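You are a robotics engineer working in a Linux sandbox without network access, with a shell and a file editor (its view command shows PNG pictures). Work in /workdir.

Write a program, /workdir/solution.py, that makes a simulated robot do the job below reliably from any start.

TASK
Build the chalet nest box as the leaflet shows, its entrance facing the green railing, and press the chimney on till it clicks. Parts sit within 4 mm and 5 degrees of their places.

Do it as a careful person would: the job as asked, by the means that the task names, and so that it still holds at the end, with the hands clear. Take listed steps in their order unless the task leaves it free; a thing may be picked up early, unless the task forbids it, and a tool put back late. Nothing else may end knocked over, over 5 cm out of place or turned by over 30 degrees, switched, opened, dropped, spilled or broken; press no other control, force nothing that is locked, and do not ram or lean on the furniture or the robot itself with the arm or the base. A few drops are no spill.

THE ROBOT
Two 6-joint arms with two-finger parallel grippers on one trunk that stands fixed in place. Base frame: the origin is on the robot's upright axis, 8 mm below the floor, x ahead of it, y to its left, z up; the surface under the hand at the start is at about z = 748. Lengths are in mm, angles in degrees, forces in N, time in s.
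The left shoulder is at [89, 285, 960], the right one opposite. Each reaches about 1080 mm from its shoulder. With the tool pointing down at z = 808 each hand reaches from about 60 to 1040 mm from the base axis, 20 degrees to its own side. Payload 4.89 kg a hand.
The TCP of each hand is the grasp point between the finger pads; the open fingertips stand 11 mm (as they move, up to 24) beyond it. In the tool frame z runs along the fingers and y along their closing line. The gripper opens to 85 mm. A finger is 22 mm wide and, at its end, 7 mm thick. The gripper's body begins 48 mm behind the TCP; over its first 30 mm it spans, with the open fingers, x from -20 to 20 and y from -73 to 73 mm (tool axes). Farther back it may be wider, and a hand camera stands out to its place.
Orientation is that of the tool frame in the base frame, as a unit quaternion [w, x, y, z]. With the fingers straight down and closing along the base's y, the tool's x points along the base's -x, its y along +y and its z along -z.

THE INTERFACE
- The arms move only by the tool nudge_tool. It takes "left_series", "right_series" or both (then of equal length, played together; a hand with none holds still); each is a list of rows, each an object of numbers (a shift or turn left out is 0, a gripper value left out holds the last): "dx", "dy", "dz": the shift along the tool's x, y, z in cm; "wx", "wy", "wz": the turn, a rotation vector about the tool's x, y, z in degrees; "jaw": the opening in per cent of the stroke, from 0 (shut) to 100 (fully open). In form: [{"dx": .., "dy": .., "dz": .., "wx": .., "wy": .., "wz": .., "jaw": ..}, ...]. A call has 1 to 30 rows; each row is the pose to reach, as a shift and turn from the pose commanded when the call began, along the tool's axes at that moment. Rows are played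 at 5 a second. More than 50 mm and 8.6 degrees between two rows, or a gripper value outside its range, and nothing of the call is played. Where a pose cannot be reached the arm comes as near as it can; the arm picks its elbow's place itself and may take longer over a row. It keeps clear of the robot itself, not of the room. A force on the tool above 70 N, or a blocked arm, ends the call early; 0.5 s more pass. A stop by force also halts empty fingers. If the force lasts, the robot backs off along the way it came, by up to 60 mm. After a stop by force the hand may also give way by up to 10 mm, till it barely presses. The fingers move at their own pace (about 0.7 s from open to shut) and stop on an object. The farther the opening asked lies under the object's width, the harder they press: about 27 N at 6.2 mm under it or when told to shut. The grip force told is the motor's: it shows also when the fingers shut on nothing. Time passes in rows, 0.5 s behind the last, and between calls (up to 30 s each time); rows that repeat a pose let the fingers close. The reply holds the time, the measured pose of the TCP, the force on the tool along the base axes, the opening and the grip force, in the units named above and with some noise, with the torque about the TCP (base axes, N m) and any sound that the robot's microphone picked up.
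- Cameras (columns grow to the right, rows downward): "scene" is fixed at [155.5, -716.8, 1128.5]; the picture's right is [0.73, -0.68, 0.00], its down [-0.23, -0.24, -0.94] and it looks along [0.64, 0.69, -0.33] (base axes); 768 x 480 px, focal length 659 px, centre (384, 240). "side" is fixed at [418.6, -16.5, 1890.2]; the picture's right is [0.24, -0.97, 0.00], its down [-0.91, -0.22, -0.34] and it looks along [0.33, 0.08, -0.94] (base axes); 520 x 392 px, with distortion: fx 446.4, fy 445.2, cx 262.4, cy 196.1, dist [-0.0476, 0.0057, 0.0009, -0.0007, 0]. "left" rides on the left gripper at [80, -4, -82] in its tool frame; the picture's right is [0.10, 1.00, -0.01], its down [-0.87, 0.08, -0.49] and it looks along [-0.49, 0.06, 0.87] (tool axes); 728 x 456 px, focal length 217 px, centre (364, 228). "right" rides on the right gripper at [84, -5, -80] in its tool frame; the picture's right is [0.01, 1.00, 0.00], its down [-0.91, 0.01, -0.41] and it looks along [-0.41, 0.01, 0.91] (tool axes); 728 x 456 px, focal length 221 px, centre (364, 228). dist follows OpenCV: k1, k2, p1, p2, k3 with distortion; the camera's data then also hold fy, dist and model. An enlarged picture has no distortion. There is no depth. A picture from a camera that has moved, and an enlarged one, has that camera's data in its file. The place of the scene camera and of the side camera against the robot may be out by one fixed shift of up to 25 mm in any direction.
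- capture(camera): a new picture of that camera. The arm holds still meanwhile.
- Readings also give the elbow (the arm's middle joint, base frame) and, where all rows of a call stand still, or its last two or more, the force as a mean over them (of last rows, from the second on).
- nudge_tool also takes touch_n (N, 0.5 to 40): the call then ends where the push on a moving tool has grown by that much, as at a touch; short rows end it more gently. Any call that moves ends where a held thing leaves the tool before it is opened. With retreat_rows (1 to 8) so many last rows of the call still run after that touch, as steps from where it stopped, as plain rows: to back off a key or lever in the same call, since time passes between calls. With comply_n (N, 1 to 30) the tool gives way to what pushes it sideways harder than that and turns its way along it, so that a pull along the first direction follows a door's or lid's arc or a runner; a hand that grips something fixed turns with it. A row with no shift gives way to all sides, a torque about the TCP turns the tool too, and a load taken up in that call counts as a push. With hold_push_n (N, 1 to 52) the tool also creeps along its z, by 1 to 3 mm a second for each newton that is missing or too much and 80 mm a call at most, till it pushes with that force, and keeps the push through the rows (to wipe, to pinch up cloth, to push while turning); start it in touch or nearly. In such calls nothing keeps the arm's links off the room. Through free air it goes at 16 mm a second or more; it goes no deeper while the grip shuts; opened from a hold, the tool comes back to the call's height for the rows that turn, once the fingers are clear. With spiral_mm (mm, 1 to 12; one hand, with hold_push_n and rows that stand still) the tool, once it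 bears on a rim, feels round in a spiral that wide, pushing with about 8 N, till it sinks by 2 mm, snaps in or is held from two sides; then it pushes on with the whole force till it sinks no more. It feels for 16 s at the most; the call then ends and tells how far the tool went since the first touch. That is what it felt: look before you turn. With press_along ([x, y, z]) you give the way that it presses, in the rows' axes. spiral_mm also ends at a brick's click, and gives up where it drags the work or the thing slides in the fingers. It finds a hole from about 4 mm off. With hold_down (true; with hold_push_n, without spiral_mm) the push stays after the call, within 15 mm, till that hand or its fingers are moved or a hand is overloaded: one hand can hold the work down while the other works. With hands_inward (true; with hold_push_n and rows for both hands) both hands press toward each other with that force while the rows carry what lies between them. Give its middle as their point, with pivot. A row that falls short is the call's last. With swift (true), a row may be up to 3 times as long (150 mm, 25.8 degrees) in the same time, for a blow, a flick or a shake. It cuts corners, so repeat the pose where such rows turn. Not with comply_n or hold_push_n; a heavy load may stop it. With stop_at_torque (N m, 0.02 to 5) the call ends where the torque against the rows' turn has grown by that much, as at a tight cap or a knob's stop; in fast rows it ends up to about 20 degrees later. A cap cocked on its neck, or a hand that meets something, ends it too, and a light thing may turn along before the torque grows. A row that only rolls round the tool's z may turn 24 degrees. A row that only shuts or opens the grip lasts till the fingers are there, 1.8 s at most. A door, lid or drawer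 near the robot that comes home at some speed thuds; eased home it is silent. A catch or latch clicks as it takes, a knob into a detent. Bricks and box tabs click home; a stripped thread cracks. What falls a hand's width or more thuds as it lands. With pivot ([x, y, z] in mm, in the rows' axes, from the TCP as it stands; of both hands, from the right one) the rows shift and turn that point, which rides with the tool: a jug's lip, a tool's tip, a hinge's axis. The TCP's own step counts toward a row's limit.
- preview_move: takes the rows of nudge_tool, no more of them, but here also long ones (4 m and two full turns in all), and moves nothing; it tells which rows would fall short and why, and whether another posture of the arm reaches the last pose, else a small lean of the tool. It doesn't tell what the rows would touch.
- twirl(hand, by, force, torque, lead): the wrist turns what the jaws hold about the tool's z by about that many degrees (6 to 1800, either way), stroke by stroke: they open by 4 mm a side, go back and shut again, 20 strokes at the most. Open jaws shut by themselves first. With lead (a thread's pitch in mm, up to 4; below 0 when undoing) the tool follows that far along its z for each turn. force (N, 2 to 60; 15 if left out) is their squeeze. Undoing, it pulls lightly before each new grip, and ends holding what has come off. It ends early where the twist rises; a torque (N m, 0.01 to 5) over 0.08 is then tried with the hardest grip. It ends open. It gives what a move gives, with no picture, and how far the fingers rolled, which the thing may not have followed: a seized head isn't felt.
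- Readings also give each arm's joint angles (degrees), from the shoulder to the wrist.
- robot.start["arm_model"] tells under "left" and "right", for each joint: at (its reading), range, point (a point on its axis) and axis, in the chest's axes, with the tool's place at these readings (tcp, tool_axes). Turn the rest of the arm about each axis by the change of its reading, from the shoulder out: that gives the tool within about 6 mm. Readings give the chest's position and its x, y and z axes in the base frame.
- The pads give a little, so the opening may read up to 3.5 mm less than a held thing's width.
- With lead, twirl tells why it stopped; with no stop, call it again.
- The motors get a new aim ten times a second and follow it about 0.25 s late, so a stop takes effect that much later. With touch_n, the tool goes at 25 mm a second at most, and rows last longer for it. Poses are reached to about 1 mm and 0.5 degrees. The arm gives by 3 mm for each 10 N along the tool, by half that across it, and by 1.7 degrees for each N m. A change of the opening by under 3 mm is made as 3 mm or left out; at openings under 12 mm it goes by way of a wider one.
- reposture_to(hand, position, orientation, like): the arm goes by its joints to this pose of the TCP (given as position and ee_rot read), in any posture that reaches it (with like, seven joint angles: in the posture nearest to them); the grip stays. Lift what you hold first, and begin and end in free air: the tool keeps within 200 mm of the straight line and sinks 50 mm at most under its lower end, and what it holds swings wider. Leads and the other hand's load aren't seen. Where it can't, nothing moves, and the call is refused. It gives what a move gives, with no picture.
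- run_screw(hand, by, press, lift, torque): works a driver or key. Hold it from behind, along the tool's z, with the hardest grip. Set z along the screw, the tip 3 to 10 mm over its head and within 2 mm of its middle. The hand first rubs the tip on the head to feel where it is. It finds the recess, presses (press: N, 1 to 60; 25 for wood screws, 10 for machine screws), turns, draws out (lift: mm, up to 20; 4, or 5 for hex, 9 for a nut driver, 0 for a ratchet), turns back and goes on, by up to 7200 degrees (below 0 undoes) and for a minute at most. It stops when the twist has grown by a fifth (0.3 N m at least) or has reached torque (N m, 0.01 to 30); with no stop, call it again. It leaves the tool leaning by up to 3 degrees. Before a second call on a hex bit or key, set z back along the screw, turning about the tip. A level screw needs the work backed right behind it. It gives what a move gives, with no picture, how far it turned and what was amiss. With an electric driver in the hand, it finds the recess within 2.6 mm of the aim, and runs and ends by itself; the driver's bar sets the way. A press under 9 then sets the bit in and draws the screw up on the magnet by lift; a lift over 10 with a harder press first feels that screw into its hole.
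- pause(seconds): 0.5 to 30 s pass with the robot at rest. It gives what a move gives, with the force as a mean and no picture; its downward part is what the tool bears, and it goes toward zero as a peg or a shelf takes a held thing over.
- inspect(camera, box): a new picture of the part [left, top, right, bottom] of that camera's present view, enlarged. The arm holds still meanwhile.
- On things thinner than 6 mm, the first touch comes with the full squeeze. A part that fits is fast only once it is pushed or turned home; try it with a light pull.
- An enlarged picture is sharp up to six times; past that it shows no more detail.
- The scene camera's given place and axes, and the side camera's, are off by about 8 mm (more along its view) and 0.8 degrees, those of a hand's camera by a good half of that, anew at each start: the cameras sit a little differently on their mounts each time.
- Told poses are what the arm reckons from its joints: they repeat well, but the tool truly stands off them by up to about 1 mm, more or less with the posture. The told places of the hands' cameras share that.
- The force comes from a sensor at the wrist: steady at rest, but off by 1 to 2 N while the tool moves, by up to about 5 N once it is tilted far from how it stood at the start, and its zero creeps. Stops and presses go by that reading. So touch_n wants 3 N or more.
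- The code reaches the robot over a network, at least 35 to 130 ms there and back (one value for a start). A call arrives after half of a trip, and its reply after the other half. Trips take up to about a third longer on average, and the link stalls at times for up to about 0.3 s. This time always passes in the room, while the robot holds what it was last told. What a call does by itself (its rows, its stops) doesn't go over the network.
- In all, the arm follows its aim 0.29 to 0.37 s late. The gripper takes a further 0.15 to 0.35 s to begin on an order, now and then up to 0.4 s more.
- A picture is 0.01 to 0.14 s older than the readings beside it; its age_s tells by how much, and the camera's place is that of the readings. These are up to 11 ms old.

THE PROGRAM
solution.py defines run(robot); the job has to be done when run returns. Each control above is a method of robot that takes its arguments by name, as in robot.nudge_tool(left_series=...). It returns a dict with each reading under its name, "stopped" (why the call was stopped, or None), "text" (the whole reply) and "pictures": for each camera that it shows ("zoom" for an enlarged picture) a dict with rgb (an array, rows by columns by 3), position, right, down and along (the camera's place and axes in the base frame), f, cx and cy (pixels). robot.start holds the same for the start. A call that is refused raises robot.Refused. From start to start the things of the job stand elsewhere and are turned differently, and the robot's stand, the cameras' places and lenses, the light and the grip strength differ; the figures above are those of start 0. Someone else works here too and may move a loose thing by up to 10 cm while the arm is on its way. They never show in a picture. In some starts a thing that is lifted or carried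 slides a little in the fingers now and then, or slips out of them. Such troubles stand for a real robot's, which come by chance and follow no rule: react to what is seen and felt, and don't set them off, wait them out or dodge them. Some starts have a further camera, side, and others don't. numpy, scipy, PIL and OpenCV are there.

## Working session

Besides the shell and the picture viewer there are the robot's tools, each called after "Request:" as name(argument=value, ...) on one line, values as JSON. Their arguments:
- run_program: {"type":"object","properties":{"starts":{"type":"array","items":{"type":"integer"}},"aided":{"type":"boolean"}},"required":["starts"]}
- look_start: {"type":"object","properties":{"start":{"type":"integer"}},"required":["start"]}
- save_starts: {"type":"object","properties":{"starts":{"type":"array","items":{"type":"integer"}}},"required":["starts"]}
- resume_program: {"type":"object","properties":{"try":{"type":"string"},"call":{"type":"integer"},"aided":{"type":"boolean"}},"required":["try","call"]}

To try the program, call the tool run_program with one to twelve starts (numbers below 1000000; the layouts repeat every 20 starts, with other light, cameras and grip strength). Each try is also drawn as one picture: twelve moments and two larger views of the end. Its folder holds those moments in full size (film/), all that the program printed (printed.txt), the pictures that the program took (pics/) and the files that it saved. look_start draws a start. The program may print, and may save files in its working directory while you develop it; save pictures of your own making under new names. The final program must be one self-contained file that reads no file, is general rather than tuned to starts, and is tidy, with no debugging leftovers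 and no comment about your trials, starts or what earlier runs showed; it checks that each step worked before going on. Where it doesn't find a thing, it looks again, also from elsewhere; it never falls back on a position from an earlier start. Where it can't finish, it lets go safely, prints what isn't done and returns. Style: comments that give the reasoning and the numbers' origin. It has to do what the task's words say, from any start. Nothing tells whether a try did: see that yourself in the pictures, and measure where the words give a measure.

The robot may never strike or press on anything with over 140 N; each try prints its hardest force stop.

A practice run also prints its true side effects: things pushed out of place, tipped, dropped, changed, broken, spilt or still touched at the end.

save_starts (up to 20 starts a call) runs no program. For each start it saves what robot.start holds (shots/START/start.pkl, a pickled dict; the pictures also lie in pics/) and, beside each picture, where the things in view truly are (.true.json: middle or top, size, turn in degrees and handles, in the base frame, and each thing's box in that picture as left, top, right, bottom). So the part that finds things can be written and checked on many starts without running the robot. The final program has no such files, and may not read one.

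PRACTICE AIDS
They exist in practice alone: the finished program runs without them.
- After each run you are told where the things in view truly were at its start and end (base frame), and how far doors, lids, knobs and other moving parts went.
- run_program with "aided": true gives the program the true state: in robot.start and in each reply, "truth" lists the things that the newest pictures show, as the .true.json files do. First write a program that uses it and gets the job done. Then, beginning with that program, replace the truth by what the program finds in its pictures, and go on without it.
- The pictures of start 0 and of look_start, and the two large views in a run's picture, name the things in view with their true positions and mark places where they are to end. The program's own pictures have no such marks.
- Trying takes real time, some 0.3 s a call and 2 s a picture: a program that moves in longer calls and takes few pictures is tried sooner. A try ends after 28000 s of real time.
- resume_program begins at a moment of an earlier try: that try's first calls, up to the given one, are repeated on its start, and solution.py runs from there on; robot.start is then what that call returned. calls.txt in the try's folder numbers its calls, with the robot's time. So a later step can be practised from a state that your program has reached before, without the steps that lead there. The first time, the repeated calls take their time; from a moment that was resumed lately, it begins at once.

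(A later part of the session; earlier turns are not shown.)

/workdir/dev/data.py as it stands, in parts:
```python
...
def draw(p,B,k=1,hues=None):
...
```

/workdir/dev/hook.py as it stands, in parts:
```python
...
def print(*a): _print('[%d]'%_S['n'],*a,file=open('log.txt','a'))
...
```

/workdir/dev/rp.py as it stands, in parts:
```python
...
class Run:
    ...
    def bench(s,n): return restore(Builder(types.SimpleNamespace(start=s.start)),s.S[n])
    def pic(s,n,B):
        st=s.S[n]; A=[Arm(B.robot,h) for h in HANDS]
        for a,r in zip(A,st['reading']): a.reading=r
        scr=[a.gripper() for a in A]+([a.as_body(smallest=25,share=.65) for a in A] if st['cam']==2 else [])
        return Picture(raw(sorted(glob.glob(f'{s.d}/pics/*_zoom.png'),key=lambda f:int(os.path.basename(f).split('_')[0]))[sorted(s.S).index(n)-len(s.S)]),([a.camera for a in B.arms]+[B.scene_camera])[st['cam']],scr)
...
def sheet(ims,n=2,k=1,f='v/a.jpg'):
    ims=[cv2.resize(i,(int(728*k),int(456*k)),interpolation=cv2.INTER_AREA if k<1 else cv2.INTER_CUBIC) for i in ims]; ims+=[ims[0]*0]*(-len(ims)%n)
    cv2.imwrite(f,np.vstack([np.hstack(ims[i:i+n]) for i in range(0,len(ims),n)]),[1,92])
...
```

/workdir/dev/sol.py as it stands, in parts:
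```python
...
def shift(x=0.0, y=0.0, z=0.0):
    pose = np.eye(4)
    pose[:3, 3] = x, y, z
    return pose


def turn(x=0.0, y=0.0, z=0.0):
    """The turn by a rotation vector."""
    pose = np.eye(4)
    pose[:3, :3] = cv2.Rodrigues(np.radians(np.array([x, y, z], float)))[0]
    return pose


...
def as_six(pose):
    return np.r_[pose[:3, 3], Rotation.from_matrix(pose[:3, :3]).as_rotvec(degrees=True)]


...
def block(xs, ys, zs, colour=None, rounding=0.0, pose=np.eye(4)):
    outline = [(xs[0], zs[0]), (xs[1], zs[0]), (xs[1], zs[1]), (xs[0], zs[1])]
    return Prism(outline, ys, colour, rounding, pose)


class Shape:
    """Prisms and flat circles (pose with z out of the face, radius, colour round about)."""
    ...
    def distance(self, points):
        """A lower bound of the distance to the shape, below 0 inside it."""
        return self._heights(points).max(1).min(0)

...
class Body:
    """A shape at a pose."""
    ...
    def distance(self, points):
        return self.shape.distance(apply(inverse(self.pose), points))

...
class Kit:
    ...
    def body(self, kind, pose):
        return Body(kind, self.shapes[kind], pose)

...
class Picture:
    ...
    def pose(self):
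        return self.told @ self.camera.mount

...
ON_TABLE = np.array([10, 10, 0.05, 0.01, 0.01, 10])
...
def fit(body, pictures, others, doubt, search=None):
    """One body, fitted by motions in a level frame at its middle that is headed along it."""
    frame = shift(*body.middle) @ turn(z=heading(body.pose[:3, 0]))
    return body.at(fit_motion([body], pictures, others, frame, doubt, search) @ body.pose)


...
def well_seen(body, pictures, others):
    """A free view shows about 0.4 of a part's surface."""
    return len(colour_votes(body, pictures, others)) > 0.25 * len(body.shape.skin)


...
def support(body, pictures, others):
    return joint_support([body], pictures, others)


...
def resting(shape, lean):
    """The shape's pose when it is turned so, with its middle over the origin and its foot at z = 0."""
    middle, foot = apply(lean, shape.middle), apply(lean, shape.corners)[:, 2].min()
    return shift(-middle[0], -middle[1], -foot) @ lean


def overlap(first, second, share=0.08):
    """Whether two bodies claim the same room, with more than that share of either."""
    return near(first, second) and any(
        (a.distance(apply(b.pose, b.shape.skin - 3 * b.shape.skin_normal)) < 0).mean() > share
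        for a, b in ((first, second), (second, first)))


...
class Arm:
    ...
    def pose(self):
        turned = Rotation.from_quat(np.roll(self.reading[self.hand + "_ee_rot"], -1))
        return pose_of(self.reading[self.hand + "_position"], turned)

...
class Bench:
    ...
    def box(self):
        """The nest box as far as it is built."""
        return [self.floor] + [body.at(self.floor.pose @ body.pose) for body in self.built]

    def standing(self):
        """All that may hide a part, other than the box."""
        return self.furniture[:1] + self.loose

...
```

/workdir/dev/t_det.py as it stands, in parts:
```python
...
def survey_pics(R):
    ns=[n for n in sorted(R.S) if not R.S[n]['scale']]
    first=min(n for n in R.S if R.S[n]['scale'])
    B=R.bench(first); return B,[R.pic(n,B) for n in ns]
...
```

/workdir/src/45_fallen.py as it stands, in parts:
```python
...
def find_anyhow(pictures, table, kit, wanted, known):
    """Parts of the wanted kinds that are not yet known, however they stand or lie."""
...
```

Request:
resume_program(try="021_start31", call=288, aided=true)

```text
start 31: the program ran to its end; ended at 868 s after 129 calls; force stops 0; side effects: none; picture: runs/031_start31/film.png
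truly, at the start (base frame, mm): nest box floor middle [734.0, 41.0, 771.0], turned 7.0 degrees; long log middle [544.0, 11.0, 765.0], turned 56.0 degrees; long log middle [660.0, 230.0, 765.0], turned 5.0 degrees; short log middle [642.0, 433.0, 765.0], turned 178.0 degrees; short log middle [787.0, 282.0, 765.0], turned 88.0 degrees; long log middle [633.0, 269.0, 765.0], turned 7.0 degrees; long log middle [792.0, -200.0, 765.0], turned -72.0 degrees; short log middle [889.0, -195.0, 765.0], turned -79.0 degrees; short log middle [617.0, -257.0, 765.0], turned -9.0 degrees; long log middle [653.0, 377.0, 765.0], turned -4.0 degrees; long log middle [1033.0, -180.0, 765.0], turned 16.0 degrees; entrance gable middle [839.0, -163.0, 775.0], turned -72.0 degrees; plain gable middle [620.0, 172.0, 775.0], turned 19.0 degrees; ridge beam middle [575.0, 315.0, 767.0], turned 6.0 degrees; roof board middle [616.0, 537.0, 755.0], turned -98.0 degrees; roof board middle [666.0, -399.0, 755.0], turned 105.0 degrees
truly, at the end (base frame, mm): nest box floor middle [734.0, 41.0, 771.0], turned 7.0 degrees; long log middle [790.0, 64.0, 834.0], turned -83.0 degrees; long log middle [658.0, 260.0, 751.0], turned 4.0 degrees; short log middle [724.0, 127.0, 813.0], turned -173.0 degrees; short log middle [741.0, -14.0, 855.0], turned -173.0 degrees; long log middle [675.0, 49.0, 792.0], turned -83.0 degrees; long log middle [793.0, -199.0, 765.0], turned -73.0 degrees; short log middle [913.0, -57.0, 751.0], turned -79.0 degrees; short log middle [741.0, -14.0, 813.0], turned 7.0 degrees; long log middle [789.0, 63.0, 792.0], turned -83.0 degrees; long log middle [675.0, 50.0, 834.0], turned 97.0 degrees; entrance gable middle [839.0, -163.0, 775.0], turned -72.0 degrees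; plain gable middle [607.0, 207.0, 759.0], turned 21.0 degrees; ridge beam middle [575.0, 315.0, 767.0], turned 6.0 degrees; roof board middle [616.0, 537.0, 755.0], turned -98.0 degrees; roof board middle [666.0, -399.0, 755.0], turned 105.0 degrees
```

```bash
cd /workdir && cut -c1-180 $(ls -d runs/* | tail -1)/log.txt | head -30
```

```text
[288] GET_AT short log [922.5 -54.6 764.9]
[294] the short log had to be pushed free; going on from there
[303]   confirm 0.06 [ 4.1 -3.4 -5.2 -0.1 -4.7  1.7] box 0.62 NOT BUILT
[303] stock: missing [] new [('short log', array([927., -54., 763.]), array([-0. , -0.8,  0.7]), '0.69')] gone []
[304]   confirm 0.76 [ 0.1 -0.   0.1  0.2 -0.1 -0.2] box 0.61 
[304] GET_AT short log [926.5 -53.7 763.5]
[310] the short log had to be pushed free; going on from there
[318] stock: missing ['short log'] new [] gone []
[336] stock: missing [] new [('short log', array([914., -57., 764.]), array([-0. ,  1. ,  0.1]), '0.53')] gone []
[336] GET_AT short log [913.9 -56.6 764.2]
[343] the short log had to be pushed free; going on from there
[352]   confirm 0.03 [-1.4 -0.6 -2.5  0.  -1.7  0.2] box 0.61 NOT BUILT
[352] stock: missing ['short log'] new [] gone []
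[353]   confirm 0.77 [ 0.1  0.1  0.   0.3 -0.  -0.1] box 0.60 
[371] stock: missing ['short log'] new [] gone []
[371] no short log is to be seen; going on from there
[381]   confirm 0.08 [-1.8  0.6 -2.8 -0.2  2.5  0. ] box 0.54 NOT BUILT
[381] stock: missing ['short log'] new [] gone []
[382]   confirm 0.67 [ 0.1 -0.5  0.3 -0.3 -0.1 -0.2] box 0.55 
[400] stock: missing [] new [('short log', array([914., -56., 758.]), array([-0. ,  0.9,  0.3]), '0.54')] gone []
[400] GET_AT short log [914.  -56.4 757.6]
[408] the short log had to be pushed free; going on from there
[417] stock: missing ['short log'] new [] gone []
```

```bash
cd /workdir && python dev/rp.py 030_24 610 611 031_31 316 350
```

```text
(no output)
```

View /workdir/v/a.jpg

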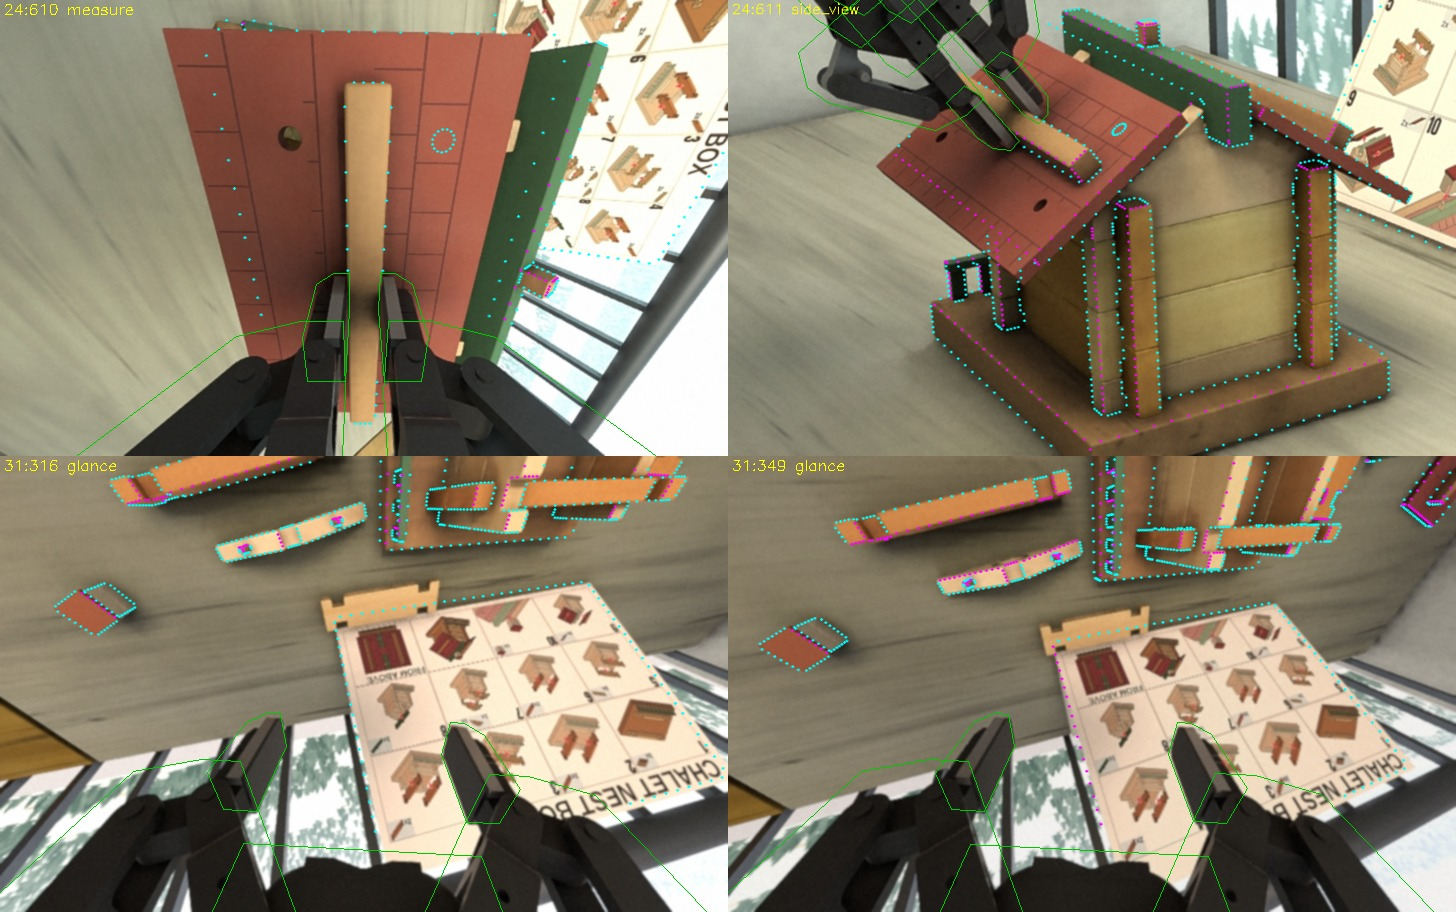

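```bash
cd /workdir && cat > /tmp/a.py <<'E'
import sys; sys.path.insert(0,'dev')
from t_det import *
for a in ('021_31','021_24','026_17','026_114','026_153','026_169','026_155','026_106','026_158','026_141'):
    R=Run(a); B,P=survey_pics(R); L=B.furniture[0]; k=L.shape.high[1]/210
    def f(w,h,pose,doubt,search): 
        b=fit(Body('l',Shape([block((0,h),(-w,w),(-3,0),'white',pose=turn(y=-60))]),pose),P,[],doubt,search); return support(b,P,[]),w,h,b
    s0=f(210*k,297*k,L.pose,ON_TABLE,None)
    best=max((f(210*k,297*k+dh,L.pose,np.array([10,10,5,.01,5,5]),(12,0,8,0,5,0)) for dh in range(-15,16,5)),key=lambda o:o[0])
    best=max((f(best[1]+dw,best[2]+dh,best[3].pose,np.array([10,10,5,.01,5,5]),(3,3,3,0,1,0)) for dw in (-4,-2,0,2,4) for dh in (-2,0,2)),key=lambda o:o[0])
    print(a,'%.3f'%k,'%.2f -> %.2f'%(s0[0],best[0]),'%.0f %.0f ratio %.3f'%(best[1],best[2],best[2]/best[1]),as_six(inverse(L.pose)@best[3].pose),'z',(best[3].pose[2,3]-B.table[2,3]).round(1))
E
python /tmp/a.py
```

```text
021_31 0.970 0.46 -> 0.74 204 295 ratio 1.449 [-3.1  0.4  5.5 -0.  -0.2 -0.1] z 3.7
021_24 0.930 0.42 -> 0.66 193 293 ratio 1.517 [-2.   0.3  4.8  0.  -0.6 -0.1] z 5.5
026_17 1.000 0.45 -> 0.72 208 305 ratio 1.466 [-3.  -0.3  5.6 -0.  -0.4 -0. ] z 4.8
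026_114 0.950 0.41 -> 0.70 198 295 ratio 1.494 [-2.5  1.1  6.2 -0.  -0.3 -0.1] z 4.6
026_153 0.990 0.37 -> 0.73 206 296 ratio 1.438 [-2.1 -1.9  6.9 -0.  -0.1 -0.1] z 4.4
026_169 0.960 0.55 -> 0.69 200 290 ratio 1.454 [-3.2  2.9  2.3  0.  -0.3 -0.2] z 7.5
026_155 0.930 0.40 -> 0.69 195 281 ratio 1.440 [-3.7 -1.   6.3 -0.  -0.7  0.2] z 2.5
026_106 1.010 0.48 -> 0.66 208 300 ratio 1.441 [-2.9 -0.7  4.7 -0.  -0.3  0.1] z 6.2
026_158 1.010 0.45 -> 0.75 208 303 ratio 1.456 [-1.8  1.7  5.3 -0.   0.  -0.4] z 5.0
026_141 0.960 0.46 -> 0.62 200 280 ratio 1.403 [-2.2 -4.6  5.9  0.  -0.1  0.2] z 2.7
```

```bash
cd /workdir && cat src/45_fallen.py | tail -42; cat > /tmp/a.py <<'E'
import sys; sys.path.insert(0,'dev')
from t_det import *
R=Run('031_31'); ns=[n for n in R.S if 310<n<=318]; B=R.bench(ns[-1]); P=[R.pic(n,B) for n in ns]; known=B.standing()+B.box()
sh=B.kit.shapes['short log']; b=B.kit.body('short log',shift(913,-57,B.table[2,3])@turn(z=-79)@resting(sh,turn(x=90)))
b=fit(b,P,known,ON_TABLE,(9,9,0,0,0,4)); print(ns,b.middle,support(b,P,known),[round(support(b,[p],known),2) for p in P],well_seen(b,P,known),[o.kind for o in known if overlap(b,o)],B.furniture[0].distance(b.corners).min())
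print([(x.middle,x.pose[2]) for x in find_anyhow(P,B.table,B.kit,['short log'],known)])
sheet([draw(p,known+[b]) for p in P],2,.8)
E
python /tmp/a.py
```

```text
    rolls = np.array([turn(x=roll) @ turn(z=yaw) @ shift(0, -y, -z) for roll in range(0, 360, 10)
                      for y, z in rails[counts > 0.6 * counts.max()] for yaw in (0, 180)])
    slack = int(max(shape.high[0] - length / 2 + 5, 0) // 10)
    return np.vstack([frame @ shift(10 * step) @ rolls for step in range(-slack, slack + 1)])


def guesses_by_lines(sights, lines, known, level, body, count=10):
    """The body at the free poses at which most of its edges lie on unexplained lines."""
    shape = body.shape
    some = np.random.default_rng(0).permutation(len(shape.edge))
    poses = np.vstack([np.zeros((0, 4, 4))] + [poses_along(shape, *line) for line in lines])
    poses = poses[(poses[:, 2, :3] @ shape.corners.T).min(1) + poses[:, 2, 3] > level - 5]
    for index, kept in ((some[:40], 3000), (some[:200], 1000)):    # a few points first, for speed
        rotations, score = poses[:, :3, :3].transpose(0, 2, 1), 0
        points, tangents = shape.edge[index] @ rotations + poses[:, None, :3, 3], shape.tangent[index] @ rotations
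        for sight in sights:
            look = np.einsum("nij,nj->ni", rotations, sight.picture.eye - poses[:, :3, 3])[:, None] - shape.edge[index]
            facing = np.maximum(dot(look, shape.first[index]), dot(look, shape.second[index])) > 0
            score = score + (sight.nearness(points, tangents, 4) * facing).sum(1) / (facing.sum(1) + 1)
        poses = poses[np.argsort(-score)[:kept]]
    guesses = []
    while len(poses) and len(guesses) < count:
        guess, poses = body.at(poses[0]), poses[1:]
        if not any(overlap(guess, other) for other in known):
            guesses.append(guess)
            apart = np.linalg.norm(poses[:, :3, :3] @ shape.middle + poses[:, :3, 3] - guess.middle, axis=1)
            poses = poses[(apart > 16) | (np.abs(poses[:, :3, 2] @ guess.pose[:3, 2]) < 0.9)]
    return guesses


def find_anyhow(pictures, table, kit, wanted, known):
    """Parts of the wanted kinds that are not yet known, however they stand or lie."""
    occupancy, sights = Occupancy(pictures, table, known), [Lines(picture, known) for picture in pictures[-8:]]
    lines, guesses = lines_in_space(sights, table, known), []
    for body in samples(kit, wanted):
        rolls = {"roof board": (0,), "chimney": (0, 90, 180)}.get(body.kind, (0, 90))
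        guesses += guesses_on_table(occupancy, pictures, known, body, rolls, 6)
        guesses += [fit(guess, best_pictures(pictures, guess, 4), known, FREE)
                    for guess in guesses_by_lines(sights, lines, known, table[2, 3], body)]
    return sift(guesses, pictures, kit, wanted, known, fallen=True)


[312, 314, 316, 318] [913.3 -56.1 751.8] 0.7088109254549465 [np.float64(0.82), np.float64(0.72), np.float64(0.51), np.float64(0.69)] True ['leaflet'] -1.8401785
[]
```

View /workdir/v/a.jpg

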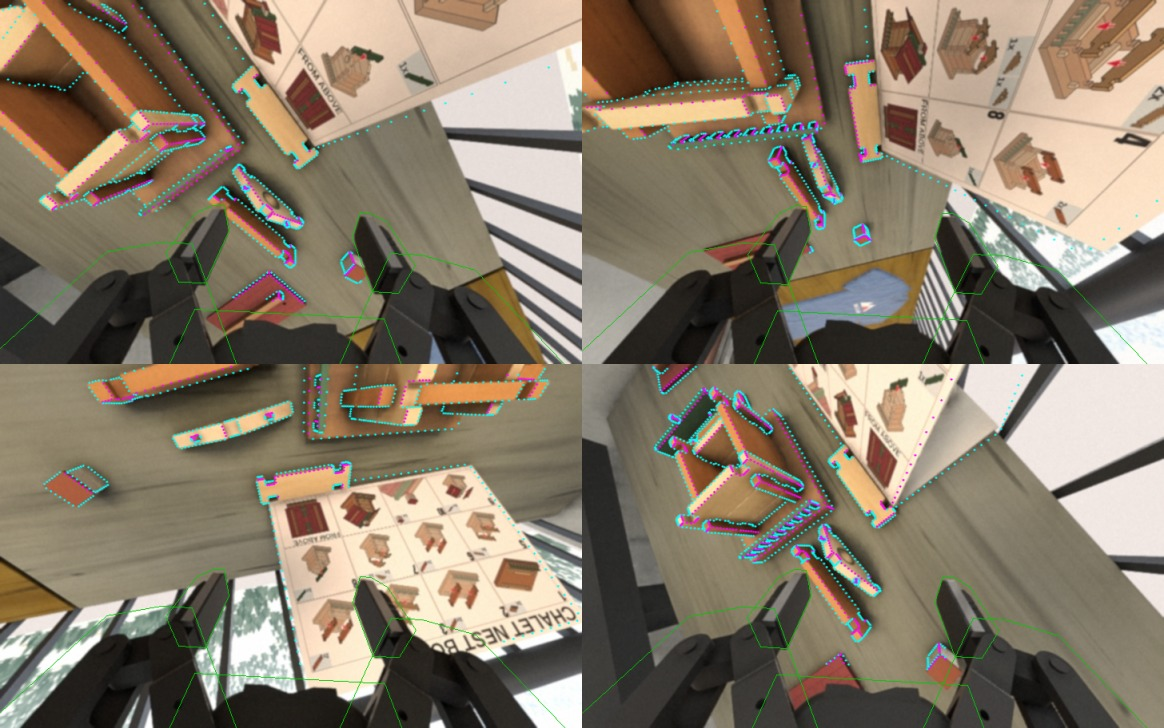

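```bash
cd /workdir && wc -l src/*.py && cat src/20_kit.py
```

```text
   258 src/10_geometry.py
   127 src/20_kit.py
   270 src/30_vision.py
   404 src/40_search.py
   127 src/45_fallen.py
   183 src/50_arms.py
   277 src/60_plans.py
   225 src/70_bench.py
   462 src/80_job.py
  2333 total
# ======================================================================================
# The kit.  Its sizes were measured in rectified close pictures and are given for a kit whose
# long logs are 180 mm long; a kit is larger or smaller as a whole, by a factor that is
# measured at the start.  Each part has x along it, y across it and z up from its foot.
# ======================================================================================

# A hue is (log red/green, log green/blue), less that of the grey table.  Each material has a
# sector of that plane: (least and most strength, least and most angle).  The sectors are wide,
# since light and paint vary; parts are told apart by their shape.
SECTORS = {"pale": (0.075, 0.55, -10, 115), "brown": (0.15, 1.00, 0, 92), "red": (0.27, 1.50, -35, 52),
           "green": (0.12, 1.00, 112, 195), "white": (-1.0, 0.25, -400, 400), "grey": (-1.0, 0.12, -400, 400)}
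COLOURS = list(SECTORS)

THICK = (-7.0, 7.0)                    # logs, gables and ridge beam alike
NOTCH_HALF, NOTCH_DEPTH = 7.8, 10.2    # so a joint has 0.8 mm of play to either side
LOG_HEIGHT = 40.0
CORNER_X, CORNER_Y = 68.0, 55.0        # the walls' crossings, from the middle of the box
DECK = 26.0                            # the floor's top; its railing stands at +x
PITCH, APEX = 35.0, 65.1               # a gable's slopes, and the height at which they would meet
PEG_DOWN, PEG_LENGTH = 49.0, 9.5       # a peg stands square to the slope, so far down from the apex
RING_HEIGHT, RING_RADIUS = 27.3, 16.5  # the green ring round the entrance, on both faces
RIDGE_SEAT, RIDGE_NOTCH, RIDGE_HEIGHT, TENON = 51.6, 6.0, 32.0, 13.0
HOLE_Y, BATTEN_Y = 22.0, -6.0          # from a roof board's middle toward the ridge


class Kit:
    """The parts' shapes at one scale, and the leaflet's steps."""

    def __init__(self, scale):
        self.scale = scale
        gable = self._gable()
        self.shapes = {"floor": self._floor(), "long log": self._log(90, CORNER_X, "brown"),
                       "short log": self._log(75, CORNER_Y, "pale"), "entrance gable": gable,
                       "plain gable": gable, "ridge beam": self._ridge(), "roof board": self._board(),
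                       "chimney": self._chimney()}
        self.steps = [(kind, self.scaled(place)) for kind, place in self._leaflet()]

    def scaled(self, pose):
        return shift(*pose[:3, 3] * (self.scale - 1)) @ pose

    def body(self, kind, pose):
        return Body(kind, self.shapes[kind], pose)

    @staticmethod
    def _leaflet():
        """Each part with its place on the floor, in order; each course lies half a log higher."""
        sides = [shift(y=way * CORNER_Y) for way in (1, -1)]
        ends = [shift(x=way * CORNER_X) @ turn(z=90) for way in (1, -1)]
        for course in range(5):
            for wall in ends if course % 2 else sides:
                yield "short log" if course % 2 else "long log", shift(z=DECK + course * LOG_HEIGHT / 2) @ wall
        eaves = shift(z=DECK + 5 * LOG_HEIGHT / 2)
        yield "entrance gable", eaves @ ends[0]
        yield "plain gable", eaves @ ends[1]
        ridge = eaves @ shift(z=RIDGE_SEAT - RIDGE_NOTCH)
        yield "ridge beam", ridge
        for yaw in (0, 180):
            yield "roof board", eaves @ shift(z=APEX) @ turn(z=yaw) @ turn(x=PITCH) @ shift(y=-PEG_DOWN - HOLE_Y)
        yield "chimney", ridge @ shift(z=RIDGE_HEIGHT)

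    def _bar(self, xs, ys, zs, colour, rounding=0.0, pose=np.eye(4)):
        return block(*np.array([xs, ys, zs]) * self.scale, colour, rounding, self.scaled(pose))

    def _beside_notches(self, half, notch, *looks):
        spans = [(-half, -notch - NOTCH_HALF), (NOTCH_HALF - notch, notch - NOTCH_HALF), (notch + NOTCH_HALF, half)]
        return [self._bar(span, THICK, *looks) for span in spans]

    def _at_notches(self, notch, *looks):
        return [self._bar((x - NOTCH_HALF, x + NOTCH_HALF), THICK, *looks) for x in (-notch, notch)]

    def _log(self, half, notch, colour):
        return Shape(self._beside_notches(half, notch, (0, LOG_HEIGHT), colour, 1.4)
                     + self._at_notches(notch, (NOTCH_DEPTH, LOG_HEIGHT - NOTCH_DEPTH), colour, 0.3))

    def _floor(self):
        prisms = [self._bar((-99.6, 129.7), (-95, 95), (1.6, DECK), "brown", 1.5),
                  self._bar((118, 125.3), (-85, 85), (49, 52.3), "green", 0.5)]
        prisms += [self._bar((119, 123), (y - 4.8, y + 4.8), (DECK, 49), "green") for y in range(-80, 81, 20)]
        for way in (1, -1):    # the sills are the upper halves of short logs
            sill = shift(way * CORNER_X, 0, DECK) @ turn(z=90)
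            prisms += self._beside_notches(75, CORNER_Y, (0, LOG_HEIGHT / 2), "pale", 1.4, sill)
            prisms += self._at_notches(CORNER_Y, (0, LOG_HEIGHT / 2 - NOTCH_DEPTH), "pale", 0.3, sill)
        return Shape(prisms)

    def _gable(self):
        prisms = self._beside_notches(75, CORNER_Y, (0, NOTCH_DEPTH), "pale", 1)
        prisms.append(self._bar((-NOTCH_HALF, NOTCH_HALF), THICK, (NOTCH_DEPTH, RIDGE_SEAT), "pale", 0.3))
        slope = [(x, APEX - x * np.tan(np.radians(PITCH))) for x in (75, NOTCH_HALF)]
        half = np.array([(NOTCH_HALF, NOTCH_DEPTH), (75, NOTCH_DEPTH)] + slope) * self.scale
        for way in (1, -1):
            peg = shift(z=APEX) @ turn(y=way * PITCH) @ shift(x=way * PEG_DOWN)
            prisms += [Prism(half * [way, 1], np.array(THICK) * self.scale, "pale", 1),
                       self._bar((-3, 3), (-3, 3), (0, PEG_LENGTH), "brown", 2.2, peg)]
        return Shape(prisms)

    def _ridge(self):
        return Shape(self._beside_notches(100, CORNER_X, (0, RIDGE_NOTCH), "green", 1)
                     + [self._bar((-100, 100), THICK, (RIDGE_NOTCH, RIDGE_HEIGHT), "green", 1),
                        self._bar((-5, 5), (-5, 5), (RIDGE_HEIGHT, RIDGE_HEIGHT + TENON), "brown", 1.5)])

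    def _board(self):
        holes = [(self.scaled(shift(way * CORNER_X, HOLE_Y, 8)), 4 * self.scale, "red") for way in (1, -1)]
        return Shape([self._bar((-100, 100), (-58, 58), (0, 8), "red", 0.5),
                      self._bar((-85, 85), np.add(THICK, BATTEN_Y), (8, 22), "brown", 1.5)], holes)

    def _chimney(self):
        return Shape([self._bar((-14, 14), (-14, 14), (0, 33), "white", 0.8),
                      self._bar((-16, 16), (-16, 16), (33, 37), "red", 0.8)])


def fingertip(gap):
    """How far the fingertips stand beyond the TCP: they swing on 57 mm links, 11 to 24 mm."""
    return np.sqrt(57.0 ** 2 - (gap / 2 - 6.0) ** 2) - 33.0


def gripper_shape(gap):
    """The gripper in the tool frame, as measured in a picture taken along its x."""
    inner, tip = gap / 2, fingertip(gap)
    prisms = [block((-37, 37), (-40, 40), (-200, -85)), block((-16, 16), (-30, 30), (-85, -49))]
    for way in (90, -90):
        finger = [(inner, tip), (inner + 7, tip), (inner + 13.5, tip - 8), (inner + 13.5, tip - 36), (inner, tip - 36)]
        knuckle = [(inner, tip - 36), (inner + 13.5, tip - 36), (inner + 31, tip - 42), (68 + gap / 17, -68),
                   (60, -85), (min(inner, 6), -85), (min(inner, 6), -70)]
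        prisms += [Prism(finger, (-11, 11), pose=turn(z=way)), Prism(knuckle, (-18, 18), pose=turn(z=way))]
    return Shape(prisms, visible=False)
```

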